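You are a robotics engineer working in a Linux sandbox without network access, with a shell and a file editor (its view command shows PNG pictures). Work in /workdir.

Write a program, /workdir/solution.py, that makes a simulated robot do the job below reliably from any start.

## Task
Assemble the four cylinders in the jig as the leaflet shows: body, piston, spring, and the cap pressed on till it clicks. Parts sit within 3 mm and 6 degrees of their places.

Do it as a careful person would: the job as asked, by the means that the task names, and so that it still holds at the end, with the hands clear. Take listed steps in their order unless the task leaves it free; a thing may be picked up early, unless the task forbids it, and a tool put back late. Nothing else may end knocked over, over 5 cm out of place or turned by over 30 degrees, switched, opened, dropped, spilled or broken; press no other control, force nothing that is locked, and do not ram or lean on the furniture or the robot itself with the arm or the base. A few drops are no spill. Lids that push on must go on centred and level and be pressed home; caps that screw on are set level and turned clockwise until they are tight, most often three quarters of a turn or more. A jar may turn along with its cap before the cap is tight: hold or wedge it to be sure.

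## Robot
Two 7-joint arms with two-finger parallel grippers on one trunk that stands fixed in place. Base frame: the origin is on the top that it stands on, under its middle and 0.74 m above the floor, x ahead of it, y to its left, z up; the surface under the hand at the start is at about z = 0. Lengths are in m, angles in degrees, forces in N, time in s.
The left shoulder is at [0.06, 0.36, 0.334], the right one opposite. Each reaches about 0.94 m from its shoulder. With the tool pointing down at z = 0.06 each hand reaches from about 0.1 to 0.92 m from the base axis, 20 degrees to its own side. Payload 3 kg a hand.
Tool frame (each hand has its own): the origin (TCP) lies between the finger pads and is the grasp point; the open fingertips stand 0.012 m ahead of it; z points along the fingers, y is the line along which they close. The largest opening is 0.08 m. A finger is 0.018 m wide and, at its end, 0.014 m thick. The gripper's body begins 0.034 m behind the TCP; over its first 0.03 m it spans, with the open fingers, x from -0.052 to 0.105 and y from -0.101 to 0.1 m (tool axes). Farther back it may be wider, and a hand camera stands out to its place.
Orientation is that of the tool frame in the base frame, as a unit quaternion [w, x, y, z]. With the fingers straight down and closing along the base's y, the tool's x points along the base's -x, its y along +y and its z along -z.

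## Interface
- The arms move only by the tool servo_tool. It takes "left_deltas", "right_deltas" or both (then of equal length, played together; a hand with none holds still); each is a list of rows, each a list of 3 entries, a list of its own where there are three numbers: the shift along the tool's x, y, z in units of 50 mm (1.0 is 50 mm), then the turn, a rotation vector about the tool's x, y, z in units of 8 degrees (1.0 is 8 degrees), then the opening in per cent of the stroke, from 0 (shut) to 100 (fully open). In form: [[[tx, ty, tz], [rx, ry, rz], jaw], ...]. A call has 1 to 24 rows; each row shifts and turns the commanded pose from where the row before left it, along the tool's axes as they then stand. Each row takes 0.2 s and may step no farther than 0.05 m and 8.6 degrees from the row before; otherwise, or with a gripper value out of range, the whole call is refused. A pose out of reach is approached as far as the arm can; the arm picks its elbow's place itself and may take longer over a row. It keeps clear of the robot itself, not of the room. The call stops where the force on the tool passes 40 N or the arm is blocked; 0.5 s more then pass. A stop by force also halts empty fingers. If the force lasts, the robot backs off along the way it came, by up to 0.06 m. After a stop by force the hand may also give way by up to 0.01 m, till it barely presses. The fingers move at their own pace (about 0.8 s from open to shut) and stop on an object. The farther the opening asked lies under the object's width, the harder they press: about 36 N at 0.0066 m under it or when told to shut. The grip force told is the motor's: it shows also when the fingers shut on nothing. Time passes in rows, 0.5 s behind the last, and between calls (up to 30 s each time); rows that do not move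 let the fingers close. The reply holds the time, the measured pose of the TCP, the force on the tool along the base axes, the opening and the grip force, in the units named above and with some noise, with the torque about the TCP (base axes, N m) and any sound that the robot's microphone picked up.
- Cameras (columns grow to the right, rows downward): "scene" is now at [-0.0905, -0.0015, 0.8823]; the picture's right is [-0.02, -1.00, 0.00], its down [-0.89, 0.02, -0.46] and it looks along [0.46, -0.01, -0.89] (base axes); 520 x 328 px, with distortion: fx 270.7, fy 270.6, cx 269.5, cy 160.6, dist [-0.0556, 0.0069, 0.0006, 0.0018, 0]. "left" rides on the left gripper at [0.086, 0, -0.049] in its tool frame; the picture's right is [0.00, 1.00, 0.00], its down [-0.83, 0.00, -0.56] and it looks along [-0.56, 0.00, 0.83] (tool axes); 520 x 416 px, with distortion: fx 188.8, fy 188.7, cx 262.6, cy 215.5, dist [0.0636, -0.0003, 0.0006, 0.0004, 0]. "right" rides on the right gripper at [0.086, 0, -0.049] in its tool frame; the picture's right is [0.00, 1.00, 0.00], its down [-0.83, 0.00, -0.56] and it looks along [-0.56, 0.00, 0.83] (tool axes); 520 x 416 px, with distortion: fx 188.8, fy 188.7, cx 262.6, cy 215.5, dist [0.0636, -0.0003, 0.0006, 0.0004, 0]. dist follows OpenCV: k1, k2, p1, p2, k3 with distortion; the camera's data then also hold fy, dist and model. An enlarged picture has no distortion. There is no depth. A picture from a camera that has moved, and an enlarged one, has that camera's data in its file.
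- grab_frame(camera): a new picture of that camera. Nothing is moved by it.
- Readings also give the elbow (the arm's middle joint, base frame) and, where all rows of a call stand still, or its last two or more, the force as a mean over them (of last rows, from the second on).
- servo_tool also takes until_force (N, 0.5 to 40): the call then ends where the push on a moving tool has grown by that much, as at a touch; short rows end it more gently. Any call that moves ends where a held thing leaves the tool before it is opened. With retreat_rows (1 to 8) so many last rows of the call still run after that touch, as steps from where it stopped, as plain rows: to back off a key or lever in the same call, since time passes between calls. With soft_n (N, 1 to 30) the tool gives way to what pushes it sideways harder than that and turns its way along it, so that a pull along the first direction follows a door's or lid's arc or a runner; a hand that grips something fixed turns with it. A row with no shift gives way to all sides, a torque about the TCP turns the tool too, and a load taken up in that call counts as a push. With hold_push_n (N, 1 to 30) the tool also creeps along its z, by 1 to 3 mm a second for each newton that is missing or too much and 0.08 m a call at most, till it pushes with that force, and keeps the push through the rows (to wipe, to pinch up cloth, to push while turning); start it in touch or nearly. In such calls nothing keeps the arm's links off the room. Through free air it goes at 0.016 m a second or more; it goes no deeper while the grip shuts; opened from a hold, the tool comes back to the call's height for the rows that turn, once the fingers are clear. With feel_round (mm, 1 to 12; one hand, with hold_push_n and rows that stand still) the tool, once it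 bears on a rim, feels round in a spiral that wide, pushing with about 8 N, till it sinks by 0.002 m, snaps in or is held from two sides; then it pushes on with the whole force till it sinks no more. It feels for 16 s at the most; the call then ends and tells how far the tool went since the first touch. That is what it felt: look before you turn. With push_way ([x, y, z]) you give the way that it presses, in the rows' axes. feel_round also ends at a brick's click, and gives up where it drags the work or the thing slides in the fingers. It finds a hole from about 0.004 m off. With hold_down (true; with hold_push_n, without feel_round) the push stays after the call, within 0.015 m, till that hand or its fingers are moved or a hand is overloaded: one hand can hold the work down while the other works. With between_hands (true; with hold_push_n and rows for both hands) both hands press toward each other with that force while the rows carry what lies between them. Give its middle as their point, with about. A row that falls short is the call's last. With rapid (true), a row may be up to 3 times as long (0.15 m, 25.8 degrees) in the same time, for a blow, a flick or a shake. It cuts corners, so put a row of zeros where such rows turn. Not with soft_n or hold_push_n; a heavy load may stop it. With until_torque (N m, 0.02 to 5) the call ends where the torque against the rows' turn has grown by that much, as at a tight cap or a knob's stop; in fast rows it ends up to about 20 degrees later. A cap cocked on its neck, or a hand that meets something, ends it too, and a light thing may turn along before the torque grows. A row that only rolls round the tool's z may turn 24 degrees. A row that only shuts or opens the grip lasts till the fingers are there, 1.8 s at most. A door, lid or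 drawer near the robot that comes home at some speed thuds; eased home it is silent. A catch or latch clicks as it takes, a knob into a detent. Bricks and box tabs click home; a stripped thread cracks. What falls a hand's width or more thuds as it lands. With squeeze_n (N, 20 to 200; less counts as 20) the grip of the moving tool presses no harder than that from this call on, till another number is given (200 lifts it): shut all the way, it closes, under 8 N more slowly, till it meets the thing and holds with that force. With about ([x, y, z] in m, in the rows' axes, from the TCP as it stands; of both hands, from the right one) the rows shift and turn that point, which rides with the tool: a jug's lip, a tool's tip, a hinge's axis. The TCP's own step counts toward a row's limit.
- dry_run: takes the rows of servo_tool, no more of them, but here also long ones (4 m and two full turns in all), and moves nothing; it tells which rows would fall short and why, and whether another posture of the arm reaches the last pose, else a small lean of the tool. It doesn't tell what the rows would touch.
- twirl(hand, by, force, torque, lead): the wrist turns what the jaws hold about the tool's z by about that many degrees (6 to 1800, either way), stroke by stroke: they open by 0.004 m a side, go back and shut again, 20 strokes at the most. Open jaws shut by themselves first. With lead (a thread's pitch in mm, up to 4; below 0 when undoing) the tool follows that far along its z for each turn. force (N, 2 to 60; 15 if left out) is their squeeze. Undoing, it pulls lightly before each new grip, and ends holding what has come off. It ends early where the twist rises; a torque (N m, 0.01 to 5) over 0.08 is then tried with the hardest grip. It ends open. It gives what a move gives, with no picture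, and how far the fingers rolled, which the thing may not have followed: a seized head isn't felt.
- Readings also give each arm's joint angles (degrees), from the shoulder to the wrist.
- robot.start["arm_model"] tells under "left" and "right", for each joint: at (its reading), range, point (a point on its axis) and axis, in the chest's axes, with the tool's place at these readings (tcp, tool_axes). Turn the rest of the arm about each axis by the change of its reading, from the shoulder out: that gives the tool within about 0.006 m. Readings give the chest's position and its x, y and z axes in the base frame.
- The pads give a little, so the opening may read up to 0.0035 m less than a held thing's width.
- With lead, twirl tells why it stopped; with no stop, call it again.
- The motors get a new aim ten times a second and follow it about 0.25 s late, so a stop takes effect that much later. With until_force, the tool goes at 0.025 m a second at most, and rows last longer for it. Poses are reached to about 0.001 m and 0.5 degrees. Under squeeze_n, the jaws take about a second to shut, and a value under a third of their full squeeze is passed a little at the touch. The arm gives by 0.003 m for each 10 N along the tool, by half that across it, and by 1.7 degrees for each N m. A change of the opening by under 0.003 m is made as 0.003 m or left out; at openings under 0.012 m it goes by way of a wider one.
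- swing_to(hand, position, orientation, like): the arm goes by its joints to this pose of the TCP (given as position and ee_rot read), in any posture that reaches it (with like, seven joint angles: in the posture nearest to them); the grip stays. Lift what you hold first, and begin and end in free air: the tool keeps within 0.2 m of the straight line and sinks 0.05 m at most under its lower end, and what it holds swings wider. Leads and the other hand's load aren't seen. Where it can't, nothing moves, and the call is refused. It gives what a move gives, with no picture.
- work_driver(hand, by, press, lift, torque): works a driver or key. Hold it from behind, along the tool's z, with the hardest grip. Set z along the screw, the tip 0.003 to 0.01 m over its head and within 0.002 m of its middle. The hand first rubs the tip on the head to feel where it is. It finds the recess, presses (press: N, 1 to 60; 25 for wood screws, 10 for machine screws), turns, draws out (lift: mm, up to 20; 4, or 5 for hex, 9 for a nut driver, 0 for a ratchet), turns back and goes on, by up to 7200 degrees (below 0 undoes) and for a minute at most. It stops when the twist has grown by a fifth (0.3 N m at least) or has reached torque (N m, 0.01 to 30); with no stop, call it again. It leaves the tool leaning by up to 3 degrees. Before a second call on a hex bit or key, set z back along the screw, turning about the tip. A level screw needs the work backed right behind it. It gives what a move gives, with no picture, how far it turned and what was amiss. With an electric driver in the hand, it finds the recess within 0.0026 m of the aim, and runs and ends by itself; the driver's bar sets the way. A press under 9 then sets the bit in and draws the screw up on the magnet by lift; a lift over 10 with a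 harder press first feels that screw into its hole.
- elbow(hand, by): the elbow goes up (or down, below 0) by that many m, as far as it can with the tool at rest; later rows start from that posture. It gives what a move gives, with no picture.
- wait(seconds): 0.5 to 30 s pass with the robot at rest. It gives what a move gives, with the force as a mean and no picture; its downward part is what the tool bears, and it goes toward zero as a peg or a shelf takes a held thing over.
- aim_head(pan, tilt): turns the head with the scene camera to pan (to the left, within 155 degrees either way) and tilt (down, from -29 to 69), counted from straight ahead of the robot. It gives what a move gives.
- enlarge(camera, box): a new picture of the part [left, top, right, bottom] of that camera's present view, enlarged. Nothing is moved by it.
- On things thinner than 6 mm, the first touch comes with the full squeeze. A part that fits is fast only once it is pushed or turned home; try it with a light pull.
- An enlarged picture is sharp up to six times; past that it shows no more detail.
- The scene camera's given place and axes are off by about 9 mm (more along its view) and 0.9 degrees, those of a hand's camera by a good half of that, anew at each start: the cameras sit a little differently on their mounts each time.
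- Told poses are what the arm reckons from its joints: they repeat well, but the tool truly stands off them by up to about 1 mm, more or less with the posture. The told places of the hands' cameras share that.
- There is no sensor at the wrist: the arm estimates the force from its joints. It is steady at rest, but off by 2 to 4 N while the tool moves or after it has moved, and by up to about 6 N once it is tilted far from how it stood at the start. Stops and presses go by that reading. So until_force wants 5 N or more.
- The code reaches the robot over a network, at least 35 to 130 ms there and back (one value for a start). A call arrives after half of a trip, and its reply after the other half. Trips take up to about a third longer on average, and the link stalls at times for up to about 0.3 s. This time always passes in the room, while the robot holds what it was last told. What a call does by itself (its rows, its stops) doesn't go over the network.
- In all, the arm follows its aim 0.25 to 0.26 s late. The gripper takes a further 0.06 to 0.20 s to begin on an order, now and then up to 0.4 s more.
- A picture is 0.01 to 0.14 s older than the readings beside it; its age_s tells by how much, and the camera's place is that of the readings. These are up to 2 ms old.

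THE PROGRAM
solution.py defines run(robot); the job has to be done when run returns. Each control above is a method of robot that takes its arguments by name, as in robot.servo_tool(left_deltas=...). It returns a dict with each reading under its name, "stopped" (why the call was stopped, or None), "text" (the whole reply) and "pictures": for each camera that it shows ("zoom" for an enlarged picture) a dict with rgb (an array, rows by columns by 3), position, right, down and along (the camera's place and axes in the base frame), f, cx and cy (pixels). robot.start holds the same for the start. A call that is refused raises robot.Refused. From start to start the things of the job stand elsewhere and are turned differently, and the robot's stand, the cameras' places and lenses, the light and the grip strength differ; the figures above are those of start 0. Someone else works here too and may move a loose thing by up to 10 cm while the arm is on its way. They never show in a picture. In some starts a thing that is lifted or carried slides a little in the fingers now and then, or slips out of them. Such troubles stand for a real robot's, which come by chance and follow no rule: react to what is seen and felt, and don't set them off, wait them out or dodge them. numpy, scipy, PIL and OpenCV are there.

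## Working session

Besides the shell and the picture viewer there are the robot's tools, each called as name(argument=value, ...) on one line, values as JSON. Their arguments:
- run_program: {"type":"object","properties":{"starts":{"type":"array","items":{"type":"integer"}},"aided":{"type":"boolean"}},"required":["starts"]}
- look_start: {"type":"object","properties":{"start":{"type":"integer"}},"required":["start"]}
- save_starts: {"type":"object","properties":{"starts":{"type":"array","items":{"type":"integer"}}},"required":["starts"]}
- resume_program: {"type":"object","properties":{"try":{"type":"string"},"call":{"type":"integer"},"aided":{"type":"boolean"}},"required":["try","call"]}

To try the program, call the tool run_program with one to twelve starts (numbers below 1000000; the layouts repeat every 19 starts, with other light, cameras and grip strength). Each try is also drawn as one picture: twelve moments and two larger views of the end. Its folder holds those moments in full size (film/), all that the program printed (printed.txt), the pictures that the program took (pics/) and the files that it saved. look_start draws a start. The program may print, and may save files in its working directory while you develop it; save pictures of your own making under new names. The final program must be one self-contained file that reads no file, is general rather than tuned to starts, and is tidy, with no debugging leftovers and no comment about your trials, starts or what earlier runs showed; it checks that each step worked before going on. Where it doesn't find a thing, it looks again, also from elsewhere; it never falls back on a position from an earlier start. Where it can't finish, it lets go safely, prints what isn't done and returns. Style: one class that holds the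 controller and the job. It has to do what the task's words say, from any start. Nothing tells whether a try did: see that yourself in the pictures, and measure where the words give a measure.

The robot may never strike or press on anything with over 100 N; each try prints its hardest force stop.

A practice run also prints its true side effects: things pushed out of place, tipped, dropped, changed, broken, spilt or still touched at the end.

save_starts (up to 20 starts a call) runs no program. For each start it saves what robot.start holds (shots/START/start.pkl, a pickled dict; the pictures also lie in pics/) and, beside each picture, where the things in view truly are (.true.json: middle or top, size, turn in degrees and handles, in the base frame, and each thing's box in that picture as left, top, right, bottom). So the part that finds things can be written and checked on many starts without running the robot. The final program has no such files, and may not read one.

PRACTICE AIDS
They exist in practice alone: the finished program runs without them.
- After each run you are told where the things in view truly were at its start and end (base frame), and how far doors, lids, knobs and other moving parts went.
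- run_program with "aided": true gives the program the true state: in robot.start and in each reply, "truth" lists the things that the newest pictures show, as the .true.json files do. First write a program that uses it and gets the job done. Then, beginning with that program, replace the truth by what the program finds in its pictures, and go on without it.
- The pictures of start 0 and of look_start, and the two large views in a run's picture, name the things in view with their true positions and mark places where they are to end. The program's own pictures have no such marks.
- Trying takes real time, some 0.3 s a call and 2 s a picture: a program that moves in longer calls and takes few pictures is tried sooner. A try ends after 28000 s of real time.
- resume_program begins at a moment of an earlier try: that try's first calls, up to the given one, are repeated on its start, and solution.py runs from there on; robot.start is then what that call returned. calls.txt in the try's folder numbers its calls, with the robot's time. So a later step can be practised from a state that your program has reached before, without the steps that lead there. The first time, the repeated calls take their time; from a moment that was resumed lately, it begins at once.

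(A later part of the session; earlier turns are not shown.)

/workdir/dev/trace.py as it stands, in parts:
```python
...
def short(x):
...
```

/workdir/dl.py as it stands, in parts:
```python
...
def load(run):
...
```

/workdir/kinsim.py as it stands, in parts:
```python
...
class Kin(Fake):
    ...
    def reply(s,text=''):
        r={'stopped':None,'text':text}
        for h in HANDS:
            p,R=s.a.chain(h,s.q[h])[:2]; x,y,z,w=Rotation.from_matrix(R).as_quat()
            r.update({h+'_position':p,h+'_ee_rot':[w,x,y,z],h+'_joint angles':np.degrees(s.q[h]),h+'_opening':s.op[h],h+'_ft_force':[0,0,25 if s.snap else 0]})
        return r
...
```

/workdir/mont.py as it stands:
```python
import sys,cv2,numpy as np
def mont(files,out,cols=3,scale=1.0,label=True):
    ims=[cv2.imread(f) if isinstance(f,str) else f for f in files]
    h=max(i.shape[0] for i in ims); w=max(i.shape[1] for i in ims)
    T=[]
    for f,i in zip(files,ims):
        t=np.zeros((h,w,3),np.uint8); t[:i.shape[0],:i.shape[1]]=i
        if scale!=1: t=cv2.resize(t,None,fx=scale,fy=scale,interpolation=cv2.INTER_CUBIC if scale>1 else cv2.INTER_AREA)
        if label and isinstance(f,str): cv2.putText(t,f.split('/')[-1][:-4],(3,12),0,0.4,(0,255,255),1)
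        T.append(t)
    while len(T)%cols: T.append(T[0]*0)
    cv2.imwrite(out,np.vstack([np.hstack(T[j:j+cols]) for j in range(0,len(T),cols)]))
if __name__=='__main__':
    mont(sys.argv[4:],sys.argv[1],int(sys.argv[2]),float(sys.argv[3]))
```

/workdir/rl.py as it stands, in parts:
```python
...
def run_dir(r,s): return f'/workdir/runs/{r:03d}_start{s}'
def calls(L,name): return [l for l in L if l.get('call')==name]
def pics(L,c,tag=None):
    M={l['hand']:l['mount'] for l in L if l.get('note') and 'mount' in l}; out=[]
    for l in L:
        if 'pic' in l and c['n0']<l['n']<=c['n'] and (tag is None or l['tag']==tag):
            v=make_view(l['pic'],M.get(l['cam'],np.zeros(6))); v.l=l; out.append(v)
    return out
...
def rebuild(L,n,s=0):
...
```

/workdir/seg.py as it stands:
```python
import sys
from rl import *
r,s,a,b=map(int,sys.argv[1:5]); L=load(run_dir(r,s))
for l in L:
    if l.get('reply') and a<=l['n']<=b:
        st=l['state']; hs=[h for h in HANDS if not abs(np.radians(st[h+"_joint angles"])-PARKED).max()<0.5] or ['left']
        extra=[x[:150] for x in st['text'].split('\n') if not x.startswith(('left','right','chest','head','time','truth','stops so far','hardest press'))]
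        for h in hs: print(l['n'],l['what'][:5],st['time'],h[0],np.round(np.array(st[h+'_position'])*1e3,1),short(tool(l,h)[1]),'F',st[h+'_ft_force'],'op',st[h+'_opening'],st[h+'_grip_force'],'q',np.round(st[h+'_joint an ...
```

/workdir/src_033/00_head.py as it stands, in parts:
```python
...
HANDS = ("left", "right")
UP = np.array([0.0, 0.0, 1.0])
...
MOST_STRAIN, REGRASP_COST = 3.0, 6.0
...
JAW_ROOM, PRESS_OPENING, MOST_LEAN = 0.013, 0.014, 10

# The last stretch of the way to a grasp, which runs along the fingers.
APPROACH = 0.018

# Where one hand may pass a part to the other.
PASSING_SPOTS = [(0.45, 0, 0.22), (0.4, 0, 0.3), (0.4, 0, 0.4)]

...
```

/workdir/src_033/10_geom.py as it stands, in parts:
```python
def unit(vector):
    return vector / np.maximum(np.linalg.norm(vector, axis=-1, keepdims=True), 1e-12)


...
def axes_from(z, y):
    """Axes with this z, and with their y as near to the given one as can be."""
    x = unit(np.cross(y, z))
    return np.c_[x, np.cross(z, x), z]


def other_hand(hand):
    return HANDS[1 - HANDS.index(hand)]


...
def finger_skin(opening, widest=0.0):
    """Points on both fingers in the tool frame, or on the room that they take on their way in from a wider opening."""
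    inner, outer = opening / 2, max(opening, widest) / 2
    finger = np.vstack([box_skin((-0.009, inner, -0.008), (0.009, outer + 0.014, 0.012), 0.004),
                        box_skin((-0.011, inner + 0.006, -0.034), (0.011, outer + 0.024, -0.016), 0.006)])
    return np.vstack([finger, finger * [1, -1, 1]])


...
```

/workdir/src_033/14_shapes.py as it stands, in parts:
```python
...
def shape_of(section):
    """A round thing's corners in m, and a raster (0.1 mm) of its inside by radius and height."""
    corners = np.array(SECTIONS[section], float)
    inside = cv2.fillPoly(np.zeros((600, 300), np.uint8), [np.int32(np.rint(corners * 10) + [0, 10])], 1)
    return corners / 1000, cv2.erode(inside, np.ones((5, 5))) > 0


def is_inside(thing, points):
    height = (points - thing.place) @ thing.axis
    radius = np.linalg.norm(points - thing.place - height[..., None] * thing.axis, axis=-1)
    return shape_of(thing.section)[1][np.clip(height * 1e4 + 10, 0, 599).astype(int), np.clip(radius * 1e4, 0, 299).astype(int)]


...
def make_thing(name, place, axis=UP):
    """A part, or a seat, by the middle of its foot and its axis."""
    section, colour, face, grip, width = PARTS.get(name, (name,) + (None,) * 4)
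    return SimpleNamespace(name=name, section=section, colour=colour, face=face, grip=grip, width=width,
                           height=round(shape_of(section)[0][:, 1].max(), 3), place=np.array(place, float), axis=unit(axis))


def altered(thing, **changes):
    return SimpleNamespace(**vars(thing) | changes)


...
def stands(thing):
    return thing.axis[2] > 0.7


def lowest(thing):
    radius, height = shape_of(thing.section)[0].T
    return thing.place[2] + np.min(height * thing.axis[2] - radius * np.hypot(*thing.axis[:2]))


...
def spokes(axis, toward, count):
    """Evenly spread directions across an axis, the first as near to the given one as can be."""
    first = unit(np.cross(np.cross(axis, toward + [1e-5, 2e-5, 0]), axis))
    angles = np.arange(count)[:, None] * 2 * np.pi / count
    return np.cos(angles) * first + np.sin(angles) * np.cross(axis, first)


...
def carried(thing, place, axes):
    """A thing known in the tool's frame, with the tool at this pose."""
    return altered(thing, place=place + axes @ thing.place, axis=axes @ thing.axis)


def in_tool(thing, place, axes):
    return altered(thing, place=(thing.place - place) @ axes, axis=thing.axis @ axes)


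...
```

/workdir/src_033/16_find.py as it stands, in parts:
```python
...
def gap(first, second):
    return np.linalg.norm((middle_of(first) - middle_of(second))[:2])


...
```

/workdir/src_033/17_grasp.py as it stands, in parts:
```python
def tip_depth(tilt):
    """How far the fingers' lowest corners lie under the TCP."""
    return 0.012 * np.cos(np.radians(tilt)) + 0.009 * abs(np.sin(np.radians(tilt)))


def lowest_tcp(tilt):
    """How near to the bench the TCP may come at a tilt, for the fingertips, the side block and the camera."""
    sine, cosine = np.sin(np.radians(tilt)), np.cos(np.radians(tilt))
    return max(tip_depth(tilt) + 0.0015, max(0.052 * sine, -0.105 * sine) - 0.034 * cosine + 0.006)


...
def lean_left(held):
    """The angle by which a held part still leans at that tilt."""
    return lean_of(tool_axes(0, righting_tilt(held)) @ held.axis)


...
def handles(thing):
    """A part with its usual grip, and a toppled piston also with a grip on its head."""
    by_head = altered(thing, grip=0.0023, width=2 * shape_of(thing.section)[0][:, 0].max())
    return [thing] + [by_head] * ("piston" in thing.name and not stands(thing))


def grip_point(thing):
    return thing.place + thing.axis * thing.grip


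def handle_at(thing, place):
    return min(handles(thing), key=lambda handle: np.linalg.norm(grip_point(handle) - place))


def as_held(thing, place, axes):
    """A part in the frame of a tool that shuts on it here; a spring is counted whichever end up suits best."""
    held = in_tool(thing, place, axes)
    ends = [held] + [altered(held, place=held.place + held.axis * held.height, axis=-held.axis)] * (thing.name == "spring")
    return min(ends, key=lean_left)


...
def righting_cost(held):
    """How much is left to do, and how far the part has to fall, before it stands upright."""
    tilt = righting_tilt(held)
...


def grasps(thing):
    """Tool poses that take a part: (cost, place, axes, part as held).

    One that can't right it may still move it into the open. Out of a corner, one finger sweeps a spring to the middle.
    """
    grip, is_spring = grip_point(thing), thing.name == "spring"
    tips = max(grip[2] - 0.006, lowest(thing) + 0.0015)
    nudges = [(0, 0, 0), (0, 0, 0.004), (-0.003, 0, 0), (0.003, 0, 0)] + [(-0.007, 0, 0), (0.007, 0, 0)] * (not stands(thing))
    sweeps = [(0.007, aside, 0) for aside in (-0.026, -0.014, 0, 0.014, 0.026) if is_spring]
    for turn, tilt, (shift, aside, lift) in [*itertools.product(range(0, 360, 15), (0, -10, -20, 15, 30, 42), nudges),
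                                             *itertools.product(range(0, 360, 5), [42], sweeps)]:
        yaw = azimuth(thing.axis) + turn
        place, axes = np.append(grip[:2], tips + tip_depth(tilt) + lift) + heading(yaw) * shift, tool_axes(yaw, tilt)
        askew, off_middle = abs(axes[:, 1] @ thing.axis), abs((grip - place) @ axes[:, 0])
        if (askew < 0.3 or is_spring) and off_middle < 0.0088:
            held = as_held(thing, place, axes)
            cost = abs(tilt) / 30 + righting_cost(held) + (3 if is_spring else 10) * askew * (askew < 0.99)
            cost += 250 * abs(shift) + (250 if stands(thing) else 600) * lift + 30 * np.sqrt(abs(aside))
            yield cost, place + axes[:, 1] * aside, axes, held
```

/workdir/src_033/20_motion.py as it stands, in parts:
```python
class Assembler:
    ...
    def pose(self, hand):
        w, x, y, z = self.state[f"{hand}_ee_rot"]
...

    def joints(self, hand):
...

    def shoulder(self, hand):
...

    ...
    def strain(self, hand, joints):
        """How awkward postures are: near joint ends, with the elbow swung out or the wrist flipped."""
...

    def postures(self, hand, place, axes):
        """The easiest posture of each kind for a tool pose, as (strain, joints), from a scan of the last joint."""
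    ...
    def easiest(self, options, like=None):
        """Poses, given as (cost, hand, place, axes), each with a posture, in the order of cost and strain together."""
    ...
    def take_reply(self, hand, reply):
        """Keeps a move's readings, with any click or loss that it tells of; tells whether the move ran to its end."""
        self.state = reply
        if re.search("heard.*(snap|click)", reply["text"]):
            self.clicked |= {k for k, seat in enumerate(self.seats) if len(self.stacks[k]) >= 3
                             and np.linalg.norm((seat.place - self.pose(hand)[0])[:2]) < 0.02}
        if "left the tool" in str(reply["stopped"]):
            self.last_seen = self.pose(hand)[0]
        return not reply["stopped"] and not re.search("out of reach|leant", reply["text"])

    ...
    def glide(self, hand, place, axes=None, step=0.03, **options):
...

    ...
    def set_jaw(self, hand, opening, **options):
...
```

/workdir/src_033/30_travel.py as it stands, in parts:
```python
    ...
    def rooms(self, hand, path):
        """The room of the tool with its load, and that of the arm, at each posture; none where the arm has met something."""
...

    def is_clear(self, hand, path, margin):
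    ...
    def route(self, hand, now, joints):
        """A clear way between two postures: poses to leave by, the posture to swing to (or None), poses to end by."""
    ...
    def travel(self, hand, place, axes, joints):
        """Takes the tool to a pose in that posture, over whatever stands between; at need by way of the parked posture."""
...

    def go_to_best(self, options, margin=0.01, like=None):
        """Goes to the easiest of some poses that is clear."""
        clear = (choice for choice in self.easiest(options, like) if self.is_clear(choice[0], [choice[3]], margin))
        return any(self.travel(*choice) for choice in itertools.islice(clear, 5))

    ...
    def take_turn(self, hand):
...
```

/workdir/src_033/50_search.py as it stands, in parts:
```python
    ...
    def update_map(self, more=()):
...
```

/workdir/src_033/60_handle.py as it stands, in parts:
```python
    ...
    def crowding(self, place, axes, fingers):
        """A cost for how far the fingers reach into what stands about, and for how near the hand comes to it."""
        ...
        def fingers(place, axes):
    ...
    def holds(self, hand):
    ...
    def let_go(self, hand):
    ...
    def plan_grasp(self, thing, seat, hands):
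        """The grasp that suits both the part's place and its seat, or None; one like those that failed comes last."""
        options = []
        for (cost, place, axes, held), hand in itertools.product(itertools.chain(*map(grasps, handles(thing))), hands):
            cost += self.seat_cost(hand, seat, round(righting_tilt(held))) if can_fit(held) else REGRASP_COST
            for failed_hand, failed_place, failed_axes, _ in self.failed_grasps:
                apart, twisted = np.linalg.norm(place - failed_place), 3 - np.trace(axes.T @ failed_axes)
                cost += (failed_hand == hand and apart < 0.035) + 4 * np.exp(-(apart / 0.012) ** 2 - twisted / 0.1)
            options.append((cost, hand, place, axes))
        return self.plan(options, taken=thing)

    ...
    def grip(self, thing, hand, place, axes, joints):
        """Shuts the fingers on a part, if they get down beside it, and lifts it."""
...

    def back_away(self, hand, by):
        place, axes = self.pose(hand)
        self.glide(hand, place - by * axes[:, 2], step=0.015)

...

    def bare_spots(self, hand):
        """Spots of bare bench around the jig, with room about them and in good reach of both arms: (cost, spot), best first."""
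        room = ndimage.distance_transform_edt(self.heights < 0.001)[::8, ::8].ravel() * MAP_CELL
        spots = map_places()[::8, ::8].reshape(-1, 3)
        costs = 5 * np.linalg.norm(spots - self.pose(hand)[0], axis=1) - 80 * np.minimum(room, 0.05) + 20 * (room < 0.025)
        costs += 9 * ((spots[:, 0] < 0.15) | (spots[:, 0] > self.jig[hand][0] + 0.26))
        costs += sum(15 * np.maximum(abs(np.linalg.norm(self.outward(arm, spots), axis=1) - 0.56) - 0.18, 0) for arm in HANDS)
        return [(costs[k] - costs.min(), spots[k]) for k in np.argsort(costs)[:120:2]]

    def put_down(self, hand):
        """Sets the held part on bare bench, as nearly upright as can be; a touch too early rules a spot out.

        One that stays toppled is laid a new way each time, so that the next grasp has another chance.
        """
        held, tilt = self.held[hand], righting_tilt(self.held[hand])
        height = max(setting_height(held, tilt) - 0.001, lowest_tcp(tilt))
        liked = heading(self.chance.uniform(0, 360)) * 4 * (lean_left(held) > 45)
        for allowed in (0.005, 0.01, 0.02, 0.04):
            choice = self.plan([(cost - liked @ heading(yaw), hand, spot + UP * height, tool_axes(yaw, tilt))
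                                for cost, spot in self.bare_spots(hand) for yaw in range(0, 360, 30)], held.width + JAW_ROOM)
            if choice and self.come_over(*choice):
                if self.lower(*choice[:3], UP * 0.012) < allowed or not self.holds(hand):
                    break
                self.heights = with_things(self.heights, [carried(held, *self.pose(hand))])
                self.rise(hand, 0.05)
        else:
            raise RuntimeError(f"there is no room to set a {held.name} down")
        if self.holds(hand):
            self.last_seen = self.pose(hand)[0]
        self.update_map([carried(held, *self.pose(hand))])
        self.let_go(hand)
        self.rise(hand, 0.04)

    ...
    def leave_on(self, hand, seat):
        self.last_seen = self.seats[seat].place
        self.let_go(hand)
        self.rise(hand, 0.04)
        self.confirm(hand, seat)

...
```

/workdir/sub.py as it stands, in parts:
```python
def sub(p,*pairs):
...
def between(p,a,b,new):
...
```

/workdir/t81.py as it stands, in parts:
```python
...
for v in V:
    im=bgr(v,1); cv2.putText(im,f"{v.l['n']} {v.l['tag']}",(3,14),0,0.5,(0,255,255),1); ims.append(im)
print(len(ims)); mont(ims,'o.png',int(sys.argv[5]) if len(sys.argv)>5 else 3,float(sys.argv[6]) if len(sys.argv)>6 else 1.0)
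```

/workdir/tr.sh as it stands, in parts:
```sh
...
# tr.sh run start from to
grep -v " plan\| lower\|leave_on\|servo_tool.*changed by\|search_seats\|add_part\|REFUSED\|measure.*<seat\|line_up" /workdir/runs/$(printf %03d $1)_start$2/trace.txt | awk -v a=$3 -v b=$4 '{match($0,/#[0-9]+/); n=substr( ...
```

View /workdir/o.png

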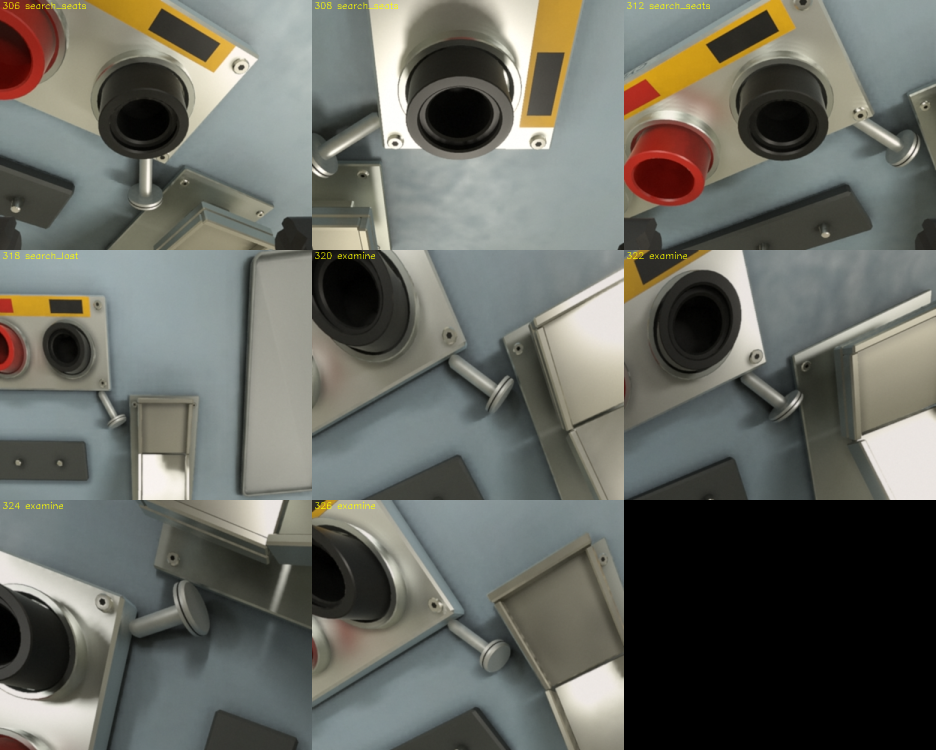

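```bash
cd /workdir && python3 seg.py 33 125 658 666 | cut -c1-230; ./tr.sh 33 125 636 670 200; ./tr.sh 33 125 205 300 200 | grep -v search_lost; python3 - <<'E'
from rl import *
from mont import mont
L=load(run_dir(33,125)); V=pics(L,dict(n0=654,n=660))[-1:]+pics(L,dict(n0=210,n=238))
ims=[]
for v in V:
    im=bgr(v,1); cv2.putText(im,f"{v.l['n']} {v.l['tag']}",(3,14),0,0.5,(0,255,255),1); ims.append(im)
mont(ims[:8],'o.png',4,0.55)
E
```

```text
659 servo 1147.9 r [451.1 133.3 107.9] R(yaw -0 tilt 8) F [-0.3, 0.4, 0.5] op 0.027 0.0 q [ 24  38  29 105 -15  48  59]
660 servo 1149.1 r [372.1 132.2  51.9] R(yaw 0 tilt -0) F [-1.3, -0.8, -0.5] op 0.027 0.1 q [ 34  35  22 118 -25  31  75]
661 servo 1150.7 r [371.1 133.8  31.5] R(yaw -0 tilt -0) F [0.1, 0.8, 1.0] op 0.027 0.1 q [ 35  38  22 117 -28  30  76]
662 servo 1154.2 r [371.5 134.1  13.3] R(yaw -0 tilt -0) F [-1.4, 0.4, 0.6] op 0.027 0.2 q [ 36  41  20 116 -29  28  77]
663 servo 1155.3 r [371.6 133.9  13.7] R(yaw -0 tilt -0) F [-1.6, 0.3, 1.9] op 0.0126 27.8 q [ 36  40  20 116 -29  28  77] stopped in row 1 (right hand): the force on the tool passed its limit at 40 N (the readings are from after 
664 servo 1156.9 r [371.  133.9  52.4] R(yaw -0 tilt -0) F [-0.6, 0.9, 0.6] op 0.0126 27.8 q [ 34  35  23 118 -26  32  75]
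665 servo 1159.9 r [374.2 204.  126.1] R(yaw 15 tilt 8) F [-0.5, 0.8, -0.3] op 0.0126 28.5 q [ 32  39  31 100 -17  53  55]
SLIP #636 spring travel [375, 203, 127]
#652-654 measure left -> [<spring [371, 132, 0.0] UP>] | off truth [-0.1, 0.7, 0.0] tilt 0
#652-654 examine[left, spring, [372, 130, 15]] <spring [371, 132, 0.0] UP> | off truth [-0.1, 0.7, 0.0] tilt 0
#646-654 search_lost[spring, [374, 203, 126]] found
#656-658 measure right -> [<spring [371, 133, 0.0] UP>] | off truth [-0.3, 1.2, 0.0] tilt 0
#663 servo_tool.3 right p=[0.3716, 0.1339, 0.0137] F=[-1.6, 0.3, 1.9] op=0.0126/27 q=[ 36.  40.  20. 116. -29.  28.  77.] stop=stopped in row 1 (right hand): the force on the tool passed its limit  []
#658-664 grip[ right, [371, 133, 13], R(yaw 0 tilt 0)] held <spring [-0.2, 0.0, 13] ax[-0.0, -0.0, -1.0]> holds True
#664-666 measure[right, [<black body [298, 183, 14] UP>, <silver piston [298, 183, 17] UP>], 0.0060, 15000] -> [<black body [298, 183, 14] UP>, <silver piston [298, 183, 17] UP>] | off truth [0.5, 1.1
#664-671 insert[right, 0] -> True
#212-215 measure right -> [<black body [309, 300, 23] ax[0.03, -0.02, -1.0]>] | off truth [0.9, 0.6, -2.0] tilt 180
#215-221 grip[ right, [310, 300, 11], R(yaw -12 tilt 0)] held None holds False
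#228-238 examine[left, black body, [380, 270, 15]] nothing
#238-246 examine[left, black body, [308, 298, 15]] <black body [309, 301, 24] ax[0.0, -0.04, -1.0]> | off truth [0.3, 0.5, -1.3] tilt 180
#248-252 measure right -> [<black body [308, 300, 24] ax[-0.02, -0.04, -1.0]>] | off truth [-0.4, -0.2, -1.3] tilt 180
SLIP #259 black body grip [308, 300, 50]
#252-259 grip[ right, [308, 299, 12], R(yaw -176 tilt 0)] held <black body [0.4, -0.8, -11] ax[-0.02, 0.03, 1.0]> holds False
#266-275 examine[left, black body, [380, 270, 15]] nothing
#275-285 examine[left, black body, [292, 300, 15]] <black body [292, 302, 24] ax[0.01, -0.03, -1.0]> | off truth [0.2, 1.0, -1.4] tilt 180
#285-287 measure left -> [<black body [293, 302, 24] ax[0.01, -0.03, -1.0]>] | off truth [1.1, 0.9, -1.4] tilt 180
#287-295 grip[ left, [293, 301, 13], R(yaw 27 tilt -10)] held <black body [-1.8, 0.5, -10] ax[0.19, -0.02, 0.98]> holds True
#295-317 pass_over[left] -> left
```

View /workdir/o.png

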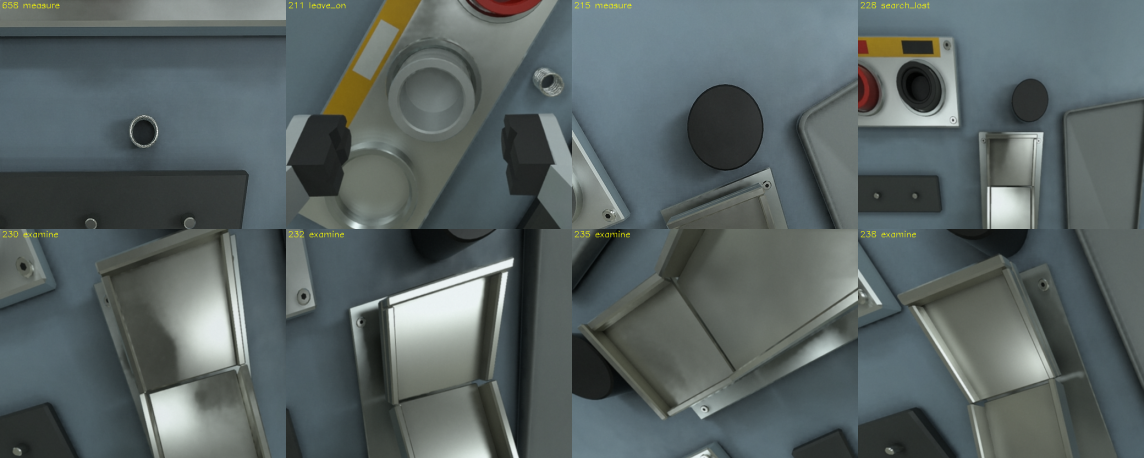

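```bash
cd /workdir && python3 seg.py 33 125 217 221 | cut -c1-190; python3 seg.py 33 125 296 317 | cut -c1-250
```

```text
217 servo 321.2 r [310.  300.4  48.6] R(yaw -12 tilt -0) F [0.0, 0.5, 0.8] op 0.0529 0.0 q [ 55  51  18  86 -20  46  92]
218 servo 322.6 r [310.7 299.9  29.8] R(yaw -12 tilt 0) F [0.6, 1.0, 0.6] op 0.0529 0.0 q [ 55  53  17  86 -20  44  92]
219 servo 325.5 r [311.3 300.5  21.8] R(yaw -12 tilt 0) F [-0.2, 0.3, 1.7] op 0.0529 0.0 q [ 55  54  17  85 -20  43  92] stopped in row 12 (right hand): the force on the tool changed by as m
220 servo 326.3 r [310.1 300.4  22.6] R(yaw -12 tilt 0) F [-0.1, 0.0, 0.3] op 0.0529 0.1 q [ 55  54  17  86 -20  43  92]
221 servo 327.8 r [310.6 300.1  60.8] R(yaw -12 tilt -0) F [-0.2, 0.3, 0.7] op 0.0529 0.2 q [ 55  50  18  87 -19  47  92]
296 servo 492.6 l [289.8 299.7 150. ] R(yaw 28 tilt -10) F [-0.5, -0.9, 0.7] op 0.0392 26.6 q [ 52  -8 -20 160 152 -25 -96]
300 servo 493.8 l [289.8 300.3 150.8] R(yaw 28 tilt -10) F [-0.8, -1.0, 0.6] op 0.0392 26.9 q [ 52  -8 -20 160 152 -25 -96]
304 servo 495.3 l [289.8 300.3 150.8] R(yaw 28 tilt -10) F [-0.8, -1.0, 0.6] op 0.0392 26.5 q [ 52  -8 -20 160 152 -25 -96]
307 swing 497.6 l [539.6 194.3 317. ] R(yaw -0 tilt -29) F [-0.3, -1.6, 0.3] op 0.0392 26.8 q [ 36 -14 -13 144 114  11 -71]
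308 swing 499.6 l [568.4 135.4 541.9] R(yaw -45 tilt -39) F [1.5, 0.3, -2.8] op 0.0392 27.4 q [ 26 -20 -10 128  76  46 -48]
309 swing 502.2 l [354.7 360.7 686.7] R(yaw 0 tilt 0) F [-0.3, -1.6, 0.4] op 0.0392 27.2 q [ -1 -32   0  95   0 117   0]
310 servo 503.4 l [356.2 358.9 686.7] R(yaw -0 tilt 0) F [-0.4, -1.7, 0.9] op 0.0392 27.9 q [ -1 -32   0  95   0 117   0]
311 servo 504.4 l [355.  359.1 687.5] R(yaw -0 tilt 0) F [-0.3, -1.3, 0.6] op 0.0392 27.1 q [ -1 -32   0  95   0 117   0]
312 swing 508.3 l [450.5  -9.9 219.7] R(yaw 88 tilt 79) F [1.4, 0.4, -1.7] op 0.0392 26.3 q [ 26  10   1 140 107  68  29]
313 servo 509.6 l [450.6 -10.1 220. ] R(yaw 88 tilt 79) F [1.6, 0.1, -1.7] op 0.0392 27.4 q [ 26  10   1 140 107  68  28]
314 servo 511.2 l [450.6 -10.1 219.9] R(yaw 88 tilt 79) F [1.6, 0.1, -1.7] op 0.0392 26.6 q [ 26  10   1 140 107  68  28]
315 servo 512.7 l [450.6 -10.1 219.9] R(yaw 88 tilt 79) F [1.7, 0.1, -1.7] op 0.0392 26.9 q [ 26  10   1 140 107  68  28]
316 servo 514.6 l [450.6 -10.1 220. ] R(yaw 88 tilt 79) F [1.6, 0.1, -1.6] op 0.0392 26.3 q [ 26  10   1 140 107  68  28]
316 servo 514.6 r [ 355.2 -358.9  786.2] R(yaw -0 tilt -0) F [-0.9, 0.1, 1.3] op 0.0777 0.1 q [  1 -15   0  59   0 136   0]
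317 servo 515.8 l [450.4 -10.3 219.8] R(yaw 88 tilt 79) F [1.5, 0.1, -1.6] op 0.0392 26.8 q [ 26  10   1 140 107  68  28]
```

```bash
cd /workdir && cat > t95.py <<'E'
from rl import *
L=load(run_dir(33,125)); a=rebuild(L,314,125)
c=calls(L,'pass_over')[0]; held=c['held']['left']; place,axes=a.pose('left'); thing=carried(held,place,axes); print(short(thing))
meeting=grip_point(thing)+0.006*thing.axis
for way in (1,-1):
    ax=axes_from(-thing.axis,way*axes[:,0]); p=meeting+0.1*thing.axis
    for s,q in a.postures('right',p,ax): print(way,ax[:,0].round(1),round(s,1),short(q),list(a.rooms('right',[q])),a.route('right',a.joints('right'),q) is not None)
E
python3 t95.py
```

```text
<black body [450.3, 0.2, 220.0] ax[-0.0, -1.0, 0.0]>
1 [-1.  0. -0.] 1.4 q[45, 14, -41, 148, 98, 97, -68] [(np.float64(0.10719617000267669), np.float64(0.15321207752286345))] False
1 [-1.  0. -0.] 2.8 q[-84, 85, 77, 155, 17, 21, -29] [(np.float64(0.10733250753135336), np.float64(-1.7750556312824473))] False
-1 [ 1. -0.  0.] 4.6 q[-85, 90, 74, 155, 3, 20, -199] [(np.float64(0.10748688533396646), np.float64(-1.8052196642581644))] False
```

```bash
cd /workdir && python3 - <<'E'
from sub import *
between('60_handle.py','    def back_away','    def bare_spots','''    def passing_poses(self, giver):
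        """Pairs of clear poses in which the two hands face each other, a part's top toward the one that is to take it."""
        taker, held = other_hand(giver), self.held[giver]
        top = unit(self.shoulder(taker) - self.shoulder(giver))
        turns = [axes_from(top, across) @ axes_from(held.axis, [0, 1, 0]).T for across in spokes(top, UP, 12)]
        options = [(10 * spot[2], giver, spot - axes @ held.place, axes) for spot in np.array(PASSING_SPOTS) for axes in turns]
        for giving in self.clear_ones(options, 0.06):
            place = grip_point(carried(held, *giving[1:3])) + PASSING_ROOM * top
            for taking in self.clear_ones([(0, taker, place, axes_from(-top, way * giving[2][:, 0])) for way in (1, -1)], 0.06):
                if self.strain(taker, taking[3]) < MOST_STRAIN and self.route(taker, self.joints(taker), taking[3]):
                    yield giving, taking

    def pass_over(self, giver):
        """Turns a part over by passing it to the other hand; returns the hand that then has it."""
        taker = other_hand(giver)
        taking = next((taking for giving, taking in itertools.islice(self.passing_poses(giver), 5) if self.travel(*giving)), None)
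        if taking is None or not self.holds(giver):
            return giver
        thing, keeper = carried(self.held[giver], *self.pose(giver)), giver
        self.set_jaw(taker, thing.width + 2 * JAW_ROOM)
        if self.travel(*taking):
            meeting = grip_point(thing) + 0.006 * thing.axis
            if self.glide(taker, meeting + 0.03 * thing.axis, step=0.015) and self.glide(taker, meeting, step=0.005, until_force=10):
                self.held[taker] = in_tool(thing, *self.pose(taker))
                self.set_jaw(taker, 0, squeeze_n=30)
            keeper = taker if self.holds(taker) else giver
            self.let_go(other_hand(keeper))
            place, axes = self.pose(other_hand(keeper))
            self.glide(other_hand(keeper), place - PASSING_ROOM * axes[:, 2], step=0.015)
        self.take_turn(keeper)
        return keeper

''')
sub('30_travel.py',('''    def go_to_best(self, options, margin=0.01, like=None):
        """Goes to the easiest of some poses that is clear."""
        clear = (choice for choice in self.easiest(options, like) if self.is_clear(choice[0], [choice[3]], margin))
        return any(self.travel(*choice) for choice in itertools.islice(clear, 5))''','''    def clear_ones(self, options, margin, like=None):
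        return (choice for choice in self.easiest(options, like) if self.is_clear(choice[0], [choice[3]], margin))

    def go_to_best(self, options, margin=0.01, like=None):
        """Goes to the easiest of some poses that is clear."""
        return any(self.travel(*choice) for choice in itertools.islice(self.clear_ones(options, margin, like), 5))'''))
sub('00_head.py',('''# Where one hand may pass a part to the other.
PASSING_SPOTS = [(0.45, 0, 0.22), (0.4, 0, 0.3), (0.4, 0, 0.4)]''','''# Where one hand may pass a part to the other, and from how far off the other closes in.
PASSING_SPOTS, PASSING_ROOM = [(0.45, 0, 0.22), (0.45, 0, 0.3), (0.4, 0, 0.4)], 0.1'''))
sub('17_grasp.py',('''    """A part with its usual grip, and a toppled piston also with a grip on its head."""
    by_head = altered(thing, grip=0.0023, width=2 * shape_of(thing.section)[0][:, 0].max())
    return [thing] + [by_head] * ("piston" in thing.name and not stands(thing))''','''    """A part with its usual grip, and a toppled piston also with grips halfway down its rod and on its head."""
    others = [altered(thing, grip=0.017), altered(thing, grip=0.0023, width=2 * shape_of(thing.section)[0][:, 0].max())]
    return [thing] + others * ("piston" in thing.name and not stands(thing))'''),
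('''    tips = max(grip[2] - 0.006, lowest(thing) + 0.0015)''','''    tips, fingers = max(grip[2] - 0.006, max(lowest(thing), 0) + TIP_ROOM), finger_skin(thing.width + 0.002)'''),
('''        if (askew < 0.3 or is_spring) and off_middle < 0.0088:''','''        if off_middle < 0.0088 and (is_spring or askew < 0.3 and not is_inside(thing, place + fingers @ axes.T).any()):'''),
('''tip_depth(tilt) + 0.0015''','''tip_depth(tilt) + TIP_ROOM'''))
sub('00_head.py',('''# The last stretch of the way to a grasp, which runs along the fingers.
APPROACH = 0.018''','''# The last stretch of the way to a grasp, which runs along the fingers, and how far their tips stay over the floor.
APPROACH, TIP_ROOM = 0.018, 0.0023'''))
sub('60_handle.py',('''                cost += (failed_hand == hand and apart < 0.035) + 4 * np.exp(-(apart / 0.012) ** 2 - twisted / 0.1)''',
'''                cost += (failed_hand == hand and apart < 0.035) + (2 + 3 * np.exp(-twisted / 0.1)) * np.exp(-(apart / 0.012) ** 2)'''))
E
./build.sh trace 4; cat > t93.py <<'E'
from rl import *
import time
for r,s,n in ((31,34,381),(31,101,306),(33,124,551)):
    L=load(run_dir(r,s)); a=rebuild(L,n,s)
    c=[c for c in calls(L,'grip') if c['n0']==n][0]; th=make_thing(c['args'][0].name,c['args'][0].place,c['args'][0].axis)
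    a.parts=[p for p in a.parts if gap(p,th)>0.005]; a.update_map()
    for k in range(5):
        t0=time.time(); ch=a.plan_grasp(th,2,HANDS); h=handle_at(th,ch[1]); held=as_held(h,*ch[1:3])
        print(s,short(ch[:3]),'grip',h.grip,'crowd %.1f'%a.crowding(*ch[1:3],finger_skin(h.width+JAW_ROOM)),'lean',round(lean_left(held)),'cost',round(righting_cost(held),1),round(time.time()-t0,1)); a.failed_grasps.append(ch)
L=load(run_dir(33,125)); a=rebuild(L,295,125); a.held=calls(L,'pass_over')[0]['held']
for g,t in itertools.islice(a.passing_poses('left'),3): print(short(g),short(t))
E
python3 t93.py
```

```text
34 [right, [379.3, 28.9, 17.9], R(yaw -135 tilt -20)] grip 0.017 crowd 0.0 lean 40 cost 4.4 0.6
34 [left, [369.5, 19.0, 22.2], R(yaw -135 tilt 15)] grip 0.0023 crowd 0.3 lean 78 cost 8.5 0.7
34 [right, [379.3, 28.9, 17.9], R(yaw -135 tilt -20)] grip 0.017 crowd 0.0 lean 40 cost 4.4 0.6
34 [left, [394.1, 44.0, 16.7], R(yaw -135 tilt -20)] grip 0.032 crowd 10.4 lean 21 cost 0.0 0.7
34 [left, [369.5, 19.0, 21.7], R(yaw 45 tilt -10)] grip 0.0023 crowd 0.3 lean 94 cost 8.9 0.6
101 [right, [373.7, -10.6, 23.0], R(yaw 54 tilt 30)] grip 0.0023 crowd 0.0 lean 58 cost 8.1 0.6
101 [left, [383.7, 15.8, 20.7], R(yaw -111 tilt -20)] grip 0.032 crowd 8.1 lean 27 cost 1.3 0.5
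101 [left, [373.7, -10.6, 22.4], R(yaw -126 tilt -20)] grip 0.0023 crowd 0.0 lean 45 cost 8.5 0.5
101 [right, [371.9, -13.0, 22.0], R(yaw -126 tilt 15)] grip 0.0023 crowd 0.5 lean 78 cost 8.5 0.6
101 [left, [379.7, 5.3, 17.8], R(yaw -111 tilt -20)] grip 0.017 crowd 9.2 lean 36 cost 3.5 0.7
124 [right, [341.3, 211.8, 19.7], R(yaw 30 tilt -10)] grip 0.032 crowd 7.6 lean 33 cost 2.8 0.5
124 [right, [338.8, 210.3, 15.7], R(yaw 30 tilt -10)] grip 0.032 crowd 10.5 lean 30 cost 2.0 0.6
124 [left, [341.3, 211.8, 20.2], R(yaw 30 tilt 15)] grip 0.032 crowd 5.8 lean 58 cost 8.1 0.6
124 [right, [335.3, 208.3, 15.7], R(yaw 30 tilt -10)] grip 0.032 crowd 11.3 lean 27 cost 1.3 0.6
124 [left, [353.9, 219.2, 15.7], R(yaw 30 tilt -10)] grip 0.017 crowd 17.3 lean 45 cost 5.8 0.7
[left, [450.3, -10.3, 220.0], R(yaw 88 tilt 58), q[33, 9, -5, 143, 115, 67, -4]] [right, [450.0, -122.0, 220.0], R(yaw -90 tilt 30), q[20, 11, -15, 147, 96, 91, 81]]
[left, [450.3, -10.3, 220.0], R(yaw 88 tilt 58), q[33, 9, -5, 143, 115, 67, -4]] [right, [450.0, -122.0, 220.0], R(yaw 90 tilt -30), q[-27, 13, 32, 147, 92, 82, -99]]
[left, [450.2, -10.3, 219.7], R(yaw 88 tilt 59), q[30, 13, -5, 138, 103, 75, 59]] [right, [450.0, -122.0, 220.0], R(yaw -90 tilt 30), q[-6, 11, 11, 147, 94, 86, -39]]
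```

```bash
cd /workdir && ./tr.sh 33 122 490 600 170 | grep -v "search_lost\|measure"; echo; ./tr.sh 33 127 335 420 170 | grep -v "measure"; echo; ./tr.sh 33 126 490 700 170 | grep -v "search_lost\|measure"
```

```text
#499-506 grip[ left, [505, 284, 16], R(yaw 115 tilt 42)] held <spring [-6.9, 0.0, 20] ax[0.66, -0.0, -0.75]> holds True
#506-513 put_down[left] held <spring [-6.9, 0.0, 20] ax[0.66, -0.0, -0.75]> tilt 42 lean 0 at [180, -0.4, 19]
#517-519 examine[left, spring, [180, 70, 15]] nothing
#519-521 examine[left, spring, [186, -1.3, 15]] <spring [194, -9.5, 7.0] ax[-0.83, 0.56, 0.0]> | off truth [3.2, -1.6, 0.0] tilt 90
#525-531 grip[ left, [375, -63, 15], R(yaw 170 tilt -20)] held <spring [-9.7, -0.0, 13] ax[0.94, 0.01, -0.34]> holds True
#531-538 put_down[left] held <spring [-9.7, -0.0, 13] ax[0.94, 0.01, -0.34]> tilt 46 lean 24 at [160, -59, 19]
#547-549 examine[right, spring, [159, -59, 15]] <spring [158, -58, 0.0] UP> | off truth [-0.4, -0.1, 0.0] tilt 180
#551-557 grip[ right, [158, -58, 16], R(yaw 45 tilt 30)] held <spring [-8.0, -0.0, 13] ax[0.5, 0.0, -0.87]> holds True
#557-564 insert[right, 2] -> True
#569-575 grip[ right, [186, -3.0, 16], R(yaw -19 tilt 30)] held <spring [1.3, 1.8, 11] ax[-0.83, -0.26, -0.48]> holds True
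#575-582 put_down[right] held <spring [1.3, 1.8, 11] ax[-0.83, -0.26, -0.48]> tilt -22 lean 40 at [179, -0.1, 16]
#588-590 examine[right, spring, [179, -3.4, 15]] <spring [178, 0.4, 0.0] UP> | off truth [-1.3, 0.4, 0.0] tilt 0
#592-598 grip[ right, [179, 0.1, 15], R(yaw 15 tilt 15)] held <spring [-2.6, -0.0, 14] ax[0.26, 0.0, -0.97]> holds True
#598-605 insert[right, 3] -> True

#339-345 grip[ right, [466, -134, 41], R(yaw 60 tilt 0)] held <black piston [-0.4, 0.1, 39] ax[0.0, -0.0, -1.0]> holds True
#345-353 insert[right, 2] -> False
#357-366 examine[right, black piston, [467, -133, 15]] nothing
#369-378 examine[right, black piston, [467, -139, 15]] nothing
#381-389 examine[right, black piston, [289, -121, 15]] nothing
#397-405 examine[right, black piston, [287, -123, 15]] nothing
#408-418 examine[right, black piston, [441, -115, 15]] nothing
#354-499 search_lost[black piston, [466, -134, 3.2]] found

SLIP #490 spring travel [366, -125, 126]
#513-515 examine[left, spring, [451, -137, 15]] <spring [449, -143, 7.0] ax[0.69, 0.72, 0.0]> | off truth [1.5, -0.8, 0.0] tilt 90
#517-523 grip[ left, [489, -178, 13], R(yaw 15 tilt 0)] held <spring [-0.3, 0.0, 13] ax[-0.0, -0.0, -1.0]> holds True
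#523-530 insert[left, 1] -> True
#537-543 grip[ left, [458, -140, 16], R(yaw -151 tilt 30)] held <spring [-1.0, -1.9, 9.6] ax[-0.83, 0.26, -0.49]> holds True
SLIP #545 spring travel [448, -147, 150]
#543-552 put_down[left] held <spring [-1.0, -1.9, 9.6] ax[-0.83, 0.26, -0.49]> tilt -22 lean 40 at [448, -147, 149]
#565-567 examine[right, spring, [442, -243, 15]] <spring [433, -244, 7.0] ax[0.99, 0.1, 0.0]> | off truth [0.9, 2.8, 0.0] tilt 90
#569-575 grip[ right, [440, -243, 15], R(yaw 96 tilt 15)] held <spring [-2.1, -7.0, 8.0] ax[-0.0, 1.0, -0.0]> holds True
#575-582 put_down[right] held <spring [-2.1, -7.0, 8.0] ax[-0.0, 1.0, -0.0]> tilt -22 lean 90 at [501, -159, 16]
#588-590 examine[right, spring, [502, -161, 15]] <spring [504, -166, 7.0] ax[0.03, 1.0, 0.0]> | off truth [0.5, 1.0, 0.0] tilt 90
#592-598 grip[ right, [497, -159, 13], R(yaw -2 tilt 0)] held <spring [-6.4, 7.0, 7.5] ax[0.0, -1.0, -0.01]> holds True
#598-603 put_down[right] held <spring [-6.4, 7.0, 7.5] ax[0.0, -1.0, -0.01]> tilt 8 lean 90 at [499, 199, 15]
#610-612 examine[left, spring, [503, 195, 15]] nothing
#615-617 examine[left, spring, [504, 201, 15]] <spring [495, 194, 7.0] ax[0.91, 0.41, 0.0]> | off truth [-0.6, 1.7, 0.0] tilt 90
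#621-627 grip[ left, [198, 75, 16], R(yaw -44 tilt 42)] held <spring [-2.0, 0.0, 12] ax[-0.74, -0.0, -0.67]> holds True
#627-636 put_down[left] held <spring [-2.0, 0.0, 12] ax[-0.74, -0.0, -0.67]> tilt -22 lean 26 at [180, 0.2, 15]
#642-644 examine[left, spring, [179, 0.7, 15]] <spring [178, 4.7, 0.0] UP> | off truth [1.0, -0.3, 0.0] tilt 0
#646-652 grip[ left, [177, 5.3, 15], R(yaw -15 tilt 15)] held <spring [-3.8, -0.0, 15] ax[0.26, 0.0, -0.97]> holds True
#652-659 insert[left, 2] -> True
#664-670 grip[ left, [503, 200, 16], R(yaw 47 tilt 42)] held <spring [1.6, 1.8, 14] ax[-0.72, -0.26, -0.64]> holds True
#670-677 put_down[left] held <spring [1.6, 1.8, 14] ax[-0.72, -0.26, -0.64]> tilt -22 lean 30 at [519, 220, 16]
#683-685 examine[left, spring, [519, 215, 15]] <spring [518, 218, 0.0] UP> | off truth [0.4, 0.2, 0.0] tilt 0
#687-693 grip[ left, [519, 218, 13], R(yaw -60 tilt 0)] held <spring [-0.5, -0.0, 13] ax[0.0, 0.0, -1.0]> holds True
#693-700 insert[left, 3] -> True
```

```bash
cd /workdir && grep -v " plan\|REFUSED" runs/033_start127/trace.txt | awk '{match($0,/#[0-9]+/); n=substr($0,RSTART+1,RLENGTH-1)+0; if(n>=345&&n<=356||n>=470&&n<=530)print}' | sed 's/cpu[0-9.]* //; s/ t=[0-9]*//; s/ax\[0.0, 0.0, 1.0\]/UP/g; s/, q\[[^]]*\]//; s/^ *//' | cut -c1-230 | head -22; python3 seg.py 33 127 346 354 | cut -c1-200;  python3 - <<'E'
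from rl import *
from mont import mont
L=load(run_dir(33,127)); V=pics(L,dict(n0=345,n=354))+pics(L,dict(n0=488,n=503))
ims=[]
for v in V:
    im=bgr(v,1); cv2.putText(im,f"{v.l['n']} {v.l['tag']}",(3,14),0,0.5,(0,255,255),1); ims.append(im)
mont(ims[:8],'o.png',4,0.55)
E
```

```text
#345-347 measure[right, [<silver body [298.5, 46.3, 14.0] UP>], 0.0060, 104.9999] -> [<silver body [298.2, 46.3, 14.0] UP>] | off truth [0.2, 0.3, -0.5] tilt 0
#348-349 line_up -> [298.6, 46.4, 14.0] held <black piston [-0.4, -0.8, 39.0] ax[0.0, -0.0, -1.0]> holds True | off truth [0.9, 1.2, -0.7] tilt 0 was <black piston [-0.4, 0.1, 39.2] ax[0.0, -0.0, -1.0]> shift [0.3, 0.1, 0.0]
#352 servo_tool.5 right p=[0.2978, 0.0461, 0.0681] F=[-0.5, 0.7, 2.7] op=0.0/0.5 q=[ 52.  18.   7. 142.  -7.  20. -41.] stop=stopped in row 14 (right hand): the force on the tool changed by as mu []
#350-352 lower -> 0.0141 F=[-0.5, 0.7, 2.7]
#345-353 insert[right, 2] -> False
#353-354 search_seats[right, black piston, [466.8, -134.6, 3.2]] -> None stacks [2, 2, 1, 1] clicked []
#482-491 examine[left, black piston, [297.1, -23.0, 34.0]] -> None nothing
#491-499 examine[left, black piston, [298.2, 46.3, 34.0]] -> None <black piston [298.5, 45.8, 39.3] ax[-0.08, 0.08, -0.99]> | off truth [-1.0, 2.2, -17.1] tilt 0
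#354-499 search_lost[black piston, [466.8, -134.6, 3.2]] -> None found
#499-503 measure[left, [<black piston [298.5, 45.8, 39.3] ax[-0.08, 0.08, -0.99]>], 0.0180, -179.6647] -> [<black piston [297.6, 45.0, 39.3] ax[-0.09, 0.06, -0.99]>] | off truth [-2.1, 1.1, -17.1] tilt 0
#505-507 lower -> 0.0007 F=[1.3, 0.4, 0.7]
#503-510 grip[<black piston [297.6, 45.0, 39.3] ax[-0.09, 0.06, -0.99]>, left, [297.4, 45.1, 48.4], R(yaw -33 tilt -10)] -> None held None holds False
#499-510 pick[<black piston [298.5, 45.8, 39.3] ax[-0.08, 0.08, -0.99]>, 2] -> left held None holds False
#510-513 search_seats[left, black piston, [298.5, 45.8, 39.3]] -> None stacks [2, 2, 2, 1] clicked []
#513-513 search_lost[black piston, [298.5, 45.8, 39.3]] -> None
#499-513 add_part[2] -> None stacks [2, 2, 2, 1] clicked []
#513-515 measure[left, [<silver piston [406.6, -129.8, 4.5] UP>], 0.0180, -60.0000] -> [<silver piston [406.3, -129.9, 4.5] UP>] | off truth [0.3, 0.1, 0.0] tilt 0
#517-519 lower -> 0.0003 F=[1.7, 0.5, 0.1]
#515-521 grip[<silver piston [406.3, -129.9, 4.5] UP>, left, [406.3, -129.9, 42.5], R(yaw -60 tilt 0)] -> None held <silver piston [0.1, -0.1, 38.3] ax[-0.0, 0.0, -1.0]> holds True
#513-521 pick[<silver piston [406.6, -129.8, 4.5] UP>, 3] -> left held <silver piston [0.1, -0.1, 38.3] ax[-0.0, 0.0, -1.0]> holds True
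#521-523 measure[left, [<black body [297.1, -23.0, 14.0] UP>], 0.0060, -45.0005] -> [<black body [298.7, -21.8, 14.0] UP>] | off truth [0.7, 0.2, -0.5] tilt 0
#524-525 line_up -> [298.6, -21.9, 14.0] held <silver piston [0.1, 0.9, 38.5] ax[-0.0, 0.0, -1.0]> holds True | off truth [-0.0, 0.8, 0.3] tilt 0 was <silver piston [0.1, -0.1, 38.3] ax[-0.0, 0.0, -1.0]> shift [-0.1, -0.1, -0.0]
346 servo 535.8 r [277.8 121.6 126.2] R(yaw 105 tilt 8) F [0.1, 0.5, 0.7] op 0.0068 32.6 q [ 57  18   9 127 -12  42 -29]
348 servo 537.4 r [299.1  45.5  98.8] R(yaw 105 tilt -0) F [1.4, 2.1, -0.3] op 0.0068 33.2 q [ 48  13  10 143  -6  24 -41]
350 servo 538.7 r [297.9  46.8  99. ] R(yaw 105 tilt 0) F [0.8, 1.4, -0.2] op 0.0068 32.7 q [ 49  13  10 143  -6  24 -41]
351 servo 540.1 r [297.6  45.6  81.3] R(yaw 105 tilt 0) F [-0.4, 0.4, 0.1] op 0.0068 33.0 q [ 49  16   9 143  -8  22 -40]
352 servo 543.5 r [297.8  46.1  68.1] R(yaw 105 tilt 0) F [-0.5, 0.7, 2.7] op 0.0 0.5 q [ 52  18   7 142  -7  20 -41] stopped in row 14 (right hand): the force on the tool changed by as much as was as
353 servo 544.3 r [297.2  45.6  74.7] R(yaw 105 tilt 0) F [0.4, 0.2, -1.2] op 0.0 0.1 q [ 52  17   6 143  -7  20 -40]
354 servo 546.2 r [297.4  45.2  74.7] R(yaw 105 tilt 0) F [0.6, 0.2, -1.1] op 0.08 0.0 q [ 52  17   6 143  -7  20 -40]
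```

View /workdir/o.png

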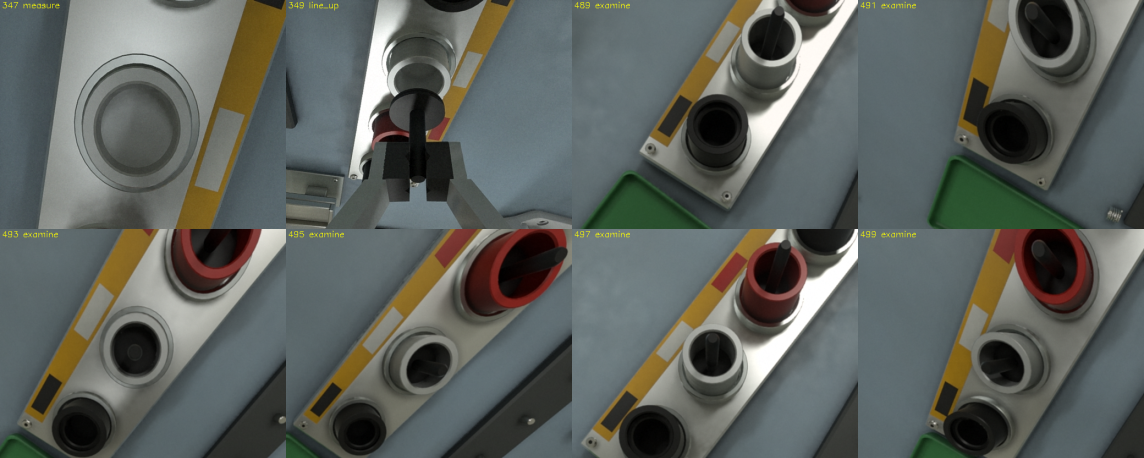

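```bash
cd /workdir && python3 - <<'E'
from sub import *
sub('20_motion.py',('''        """Keeps a move's readings, with any click or loss that it tells of; tells whether the move ran to its end."""
        self.state = reply
''','''        """Keeps a move's readings, any click, and where a held part has got to; tells whether the move ran to its end."""
        was_holding, self.state = self.holds(hand), reply
'''),('''        if "left the tool" in str(reply["stopped"]):''','''        if was_holding:'''))
sub('60_handle.py',('''        if self.holds(hand):
            self.last_seen = self.pose(hand)[0]
''',''),('''        self.last_seen = self.seats[seat].place
''',''))
E
./build.sh trace
```

```text
(no output)
```

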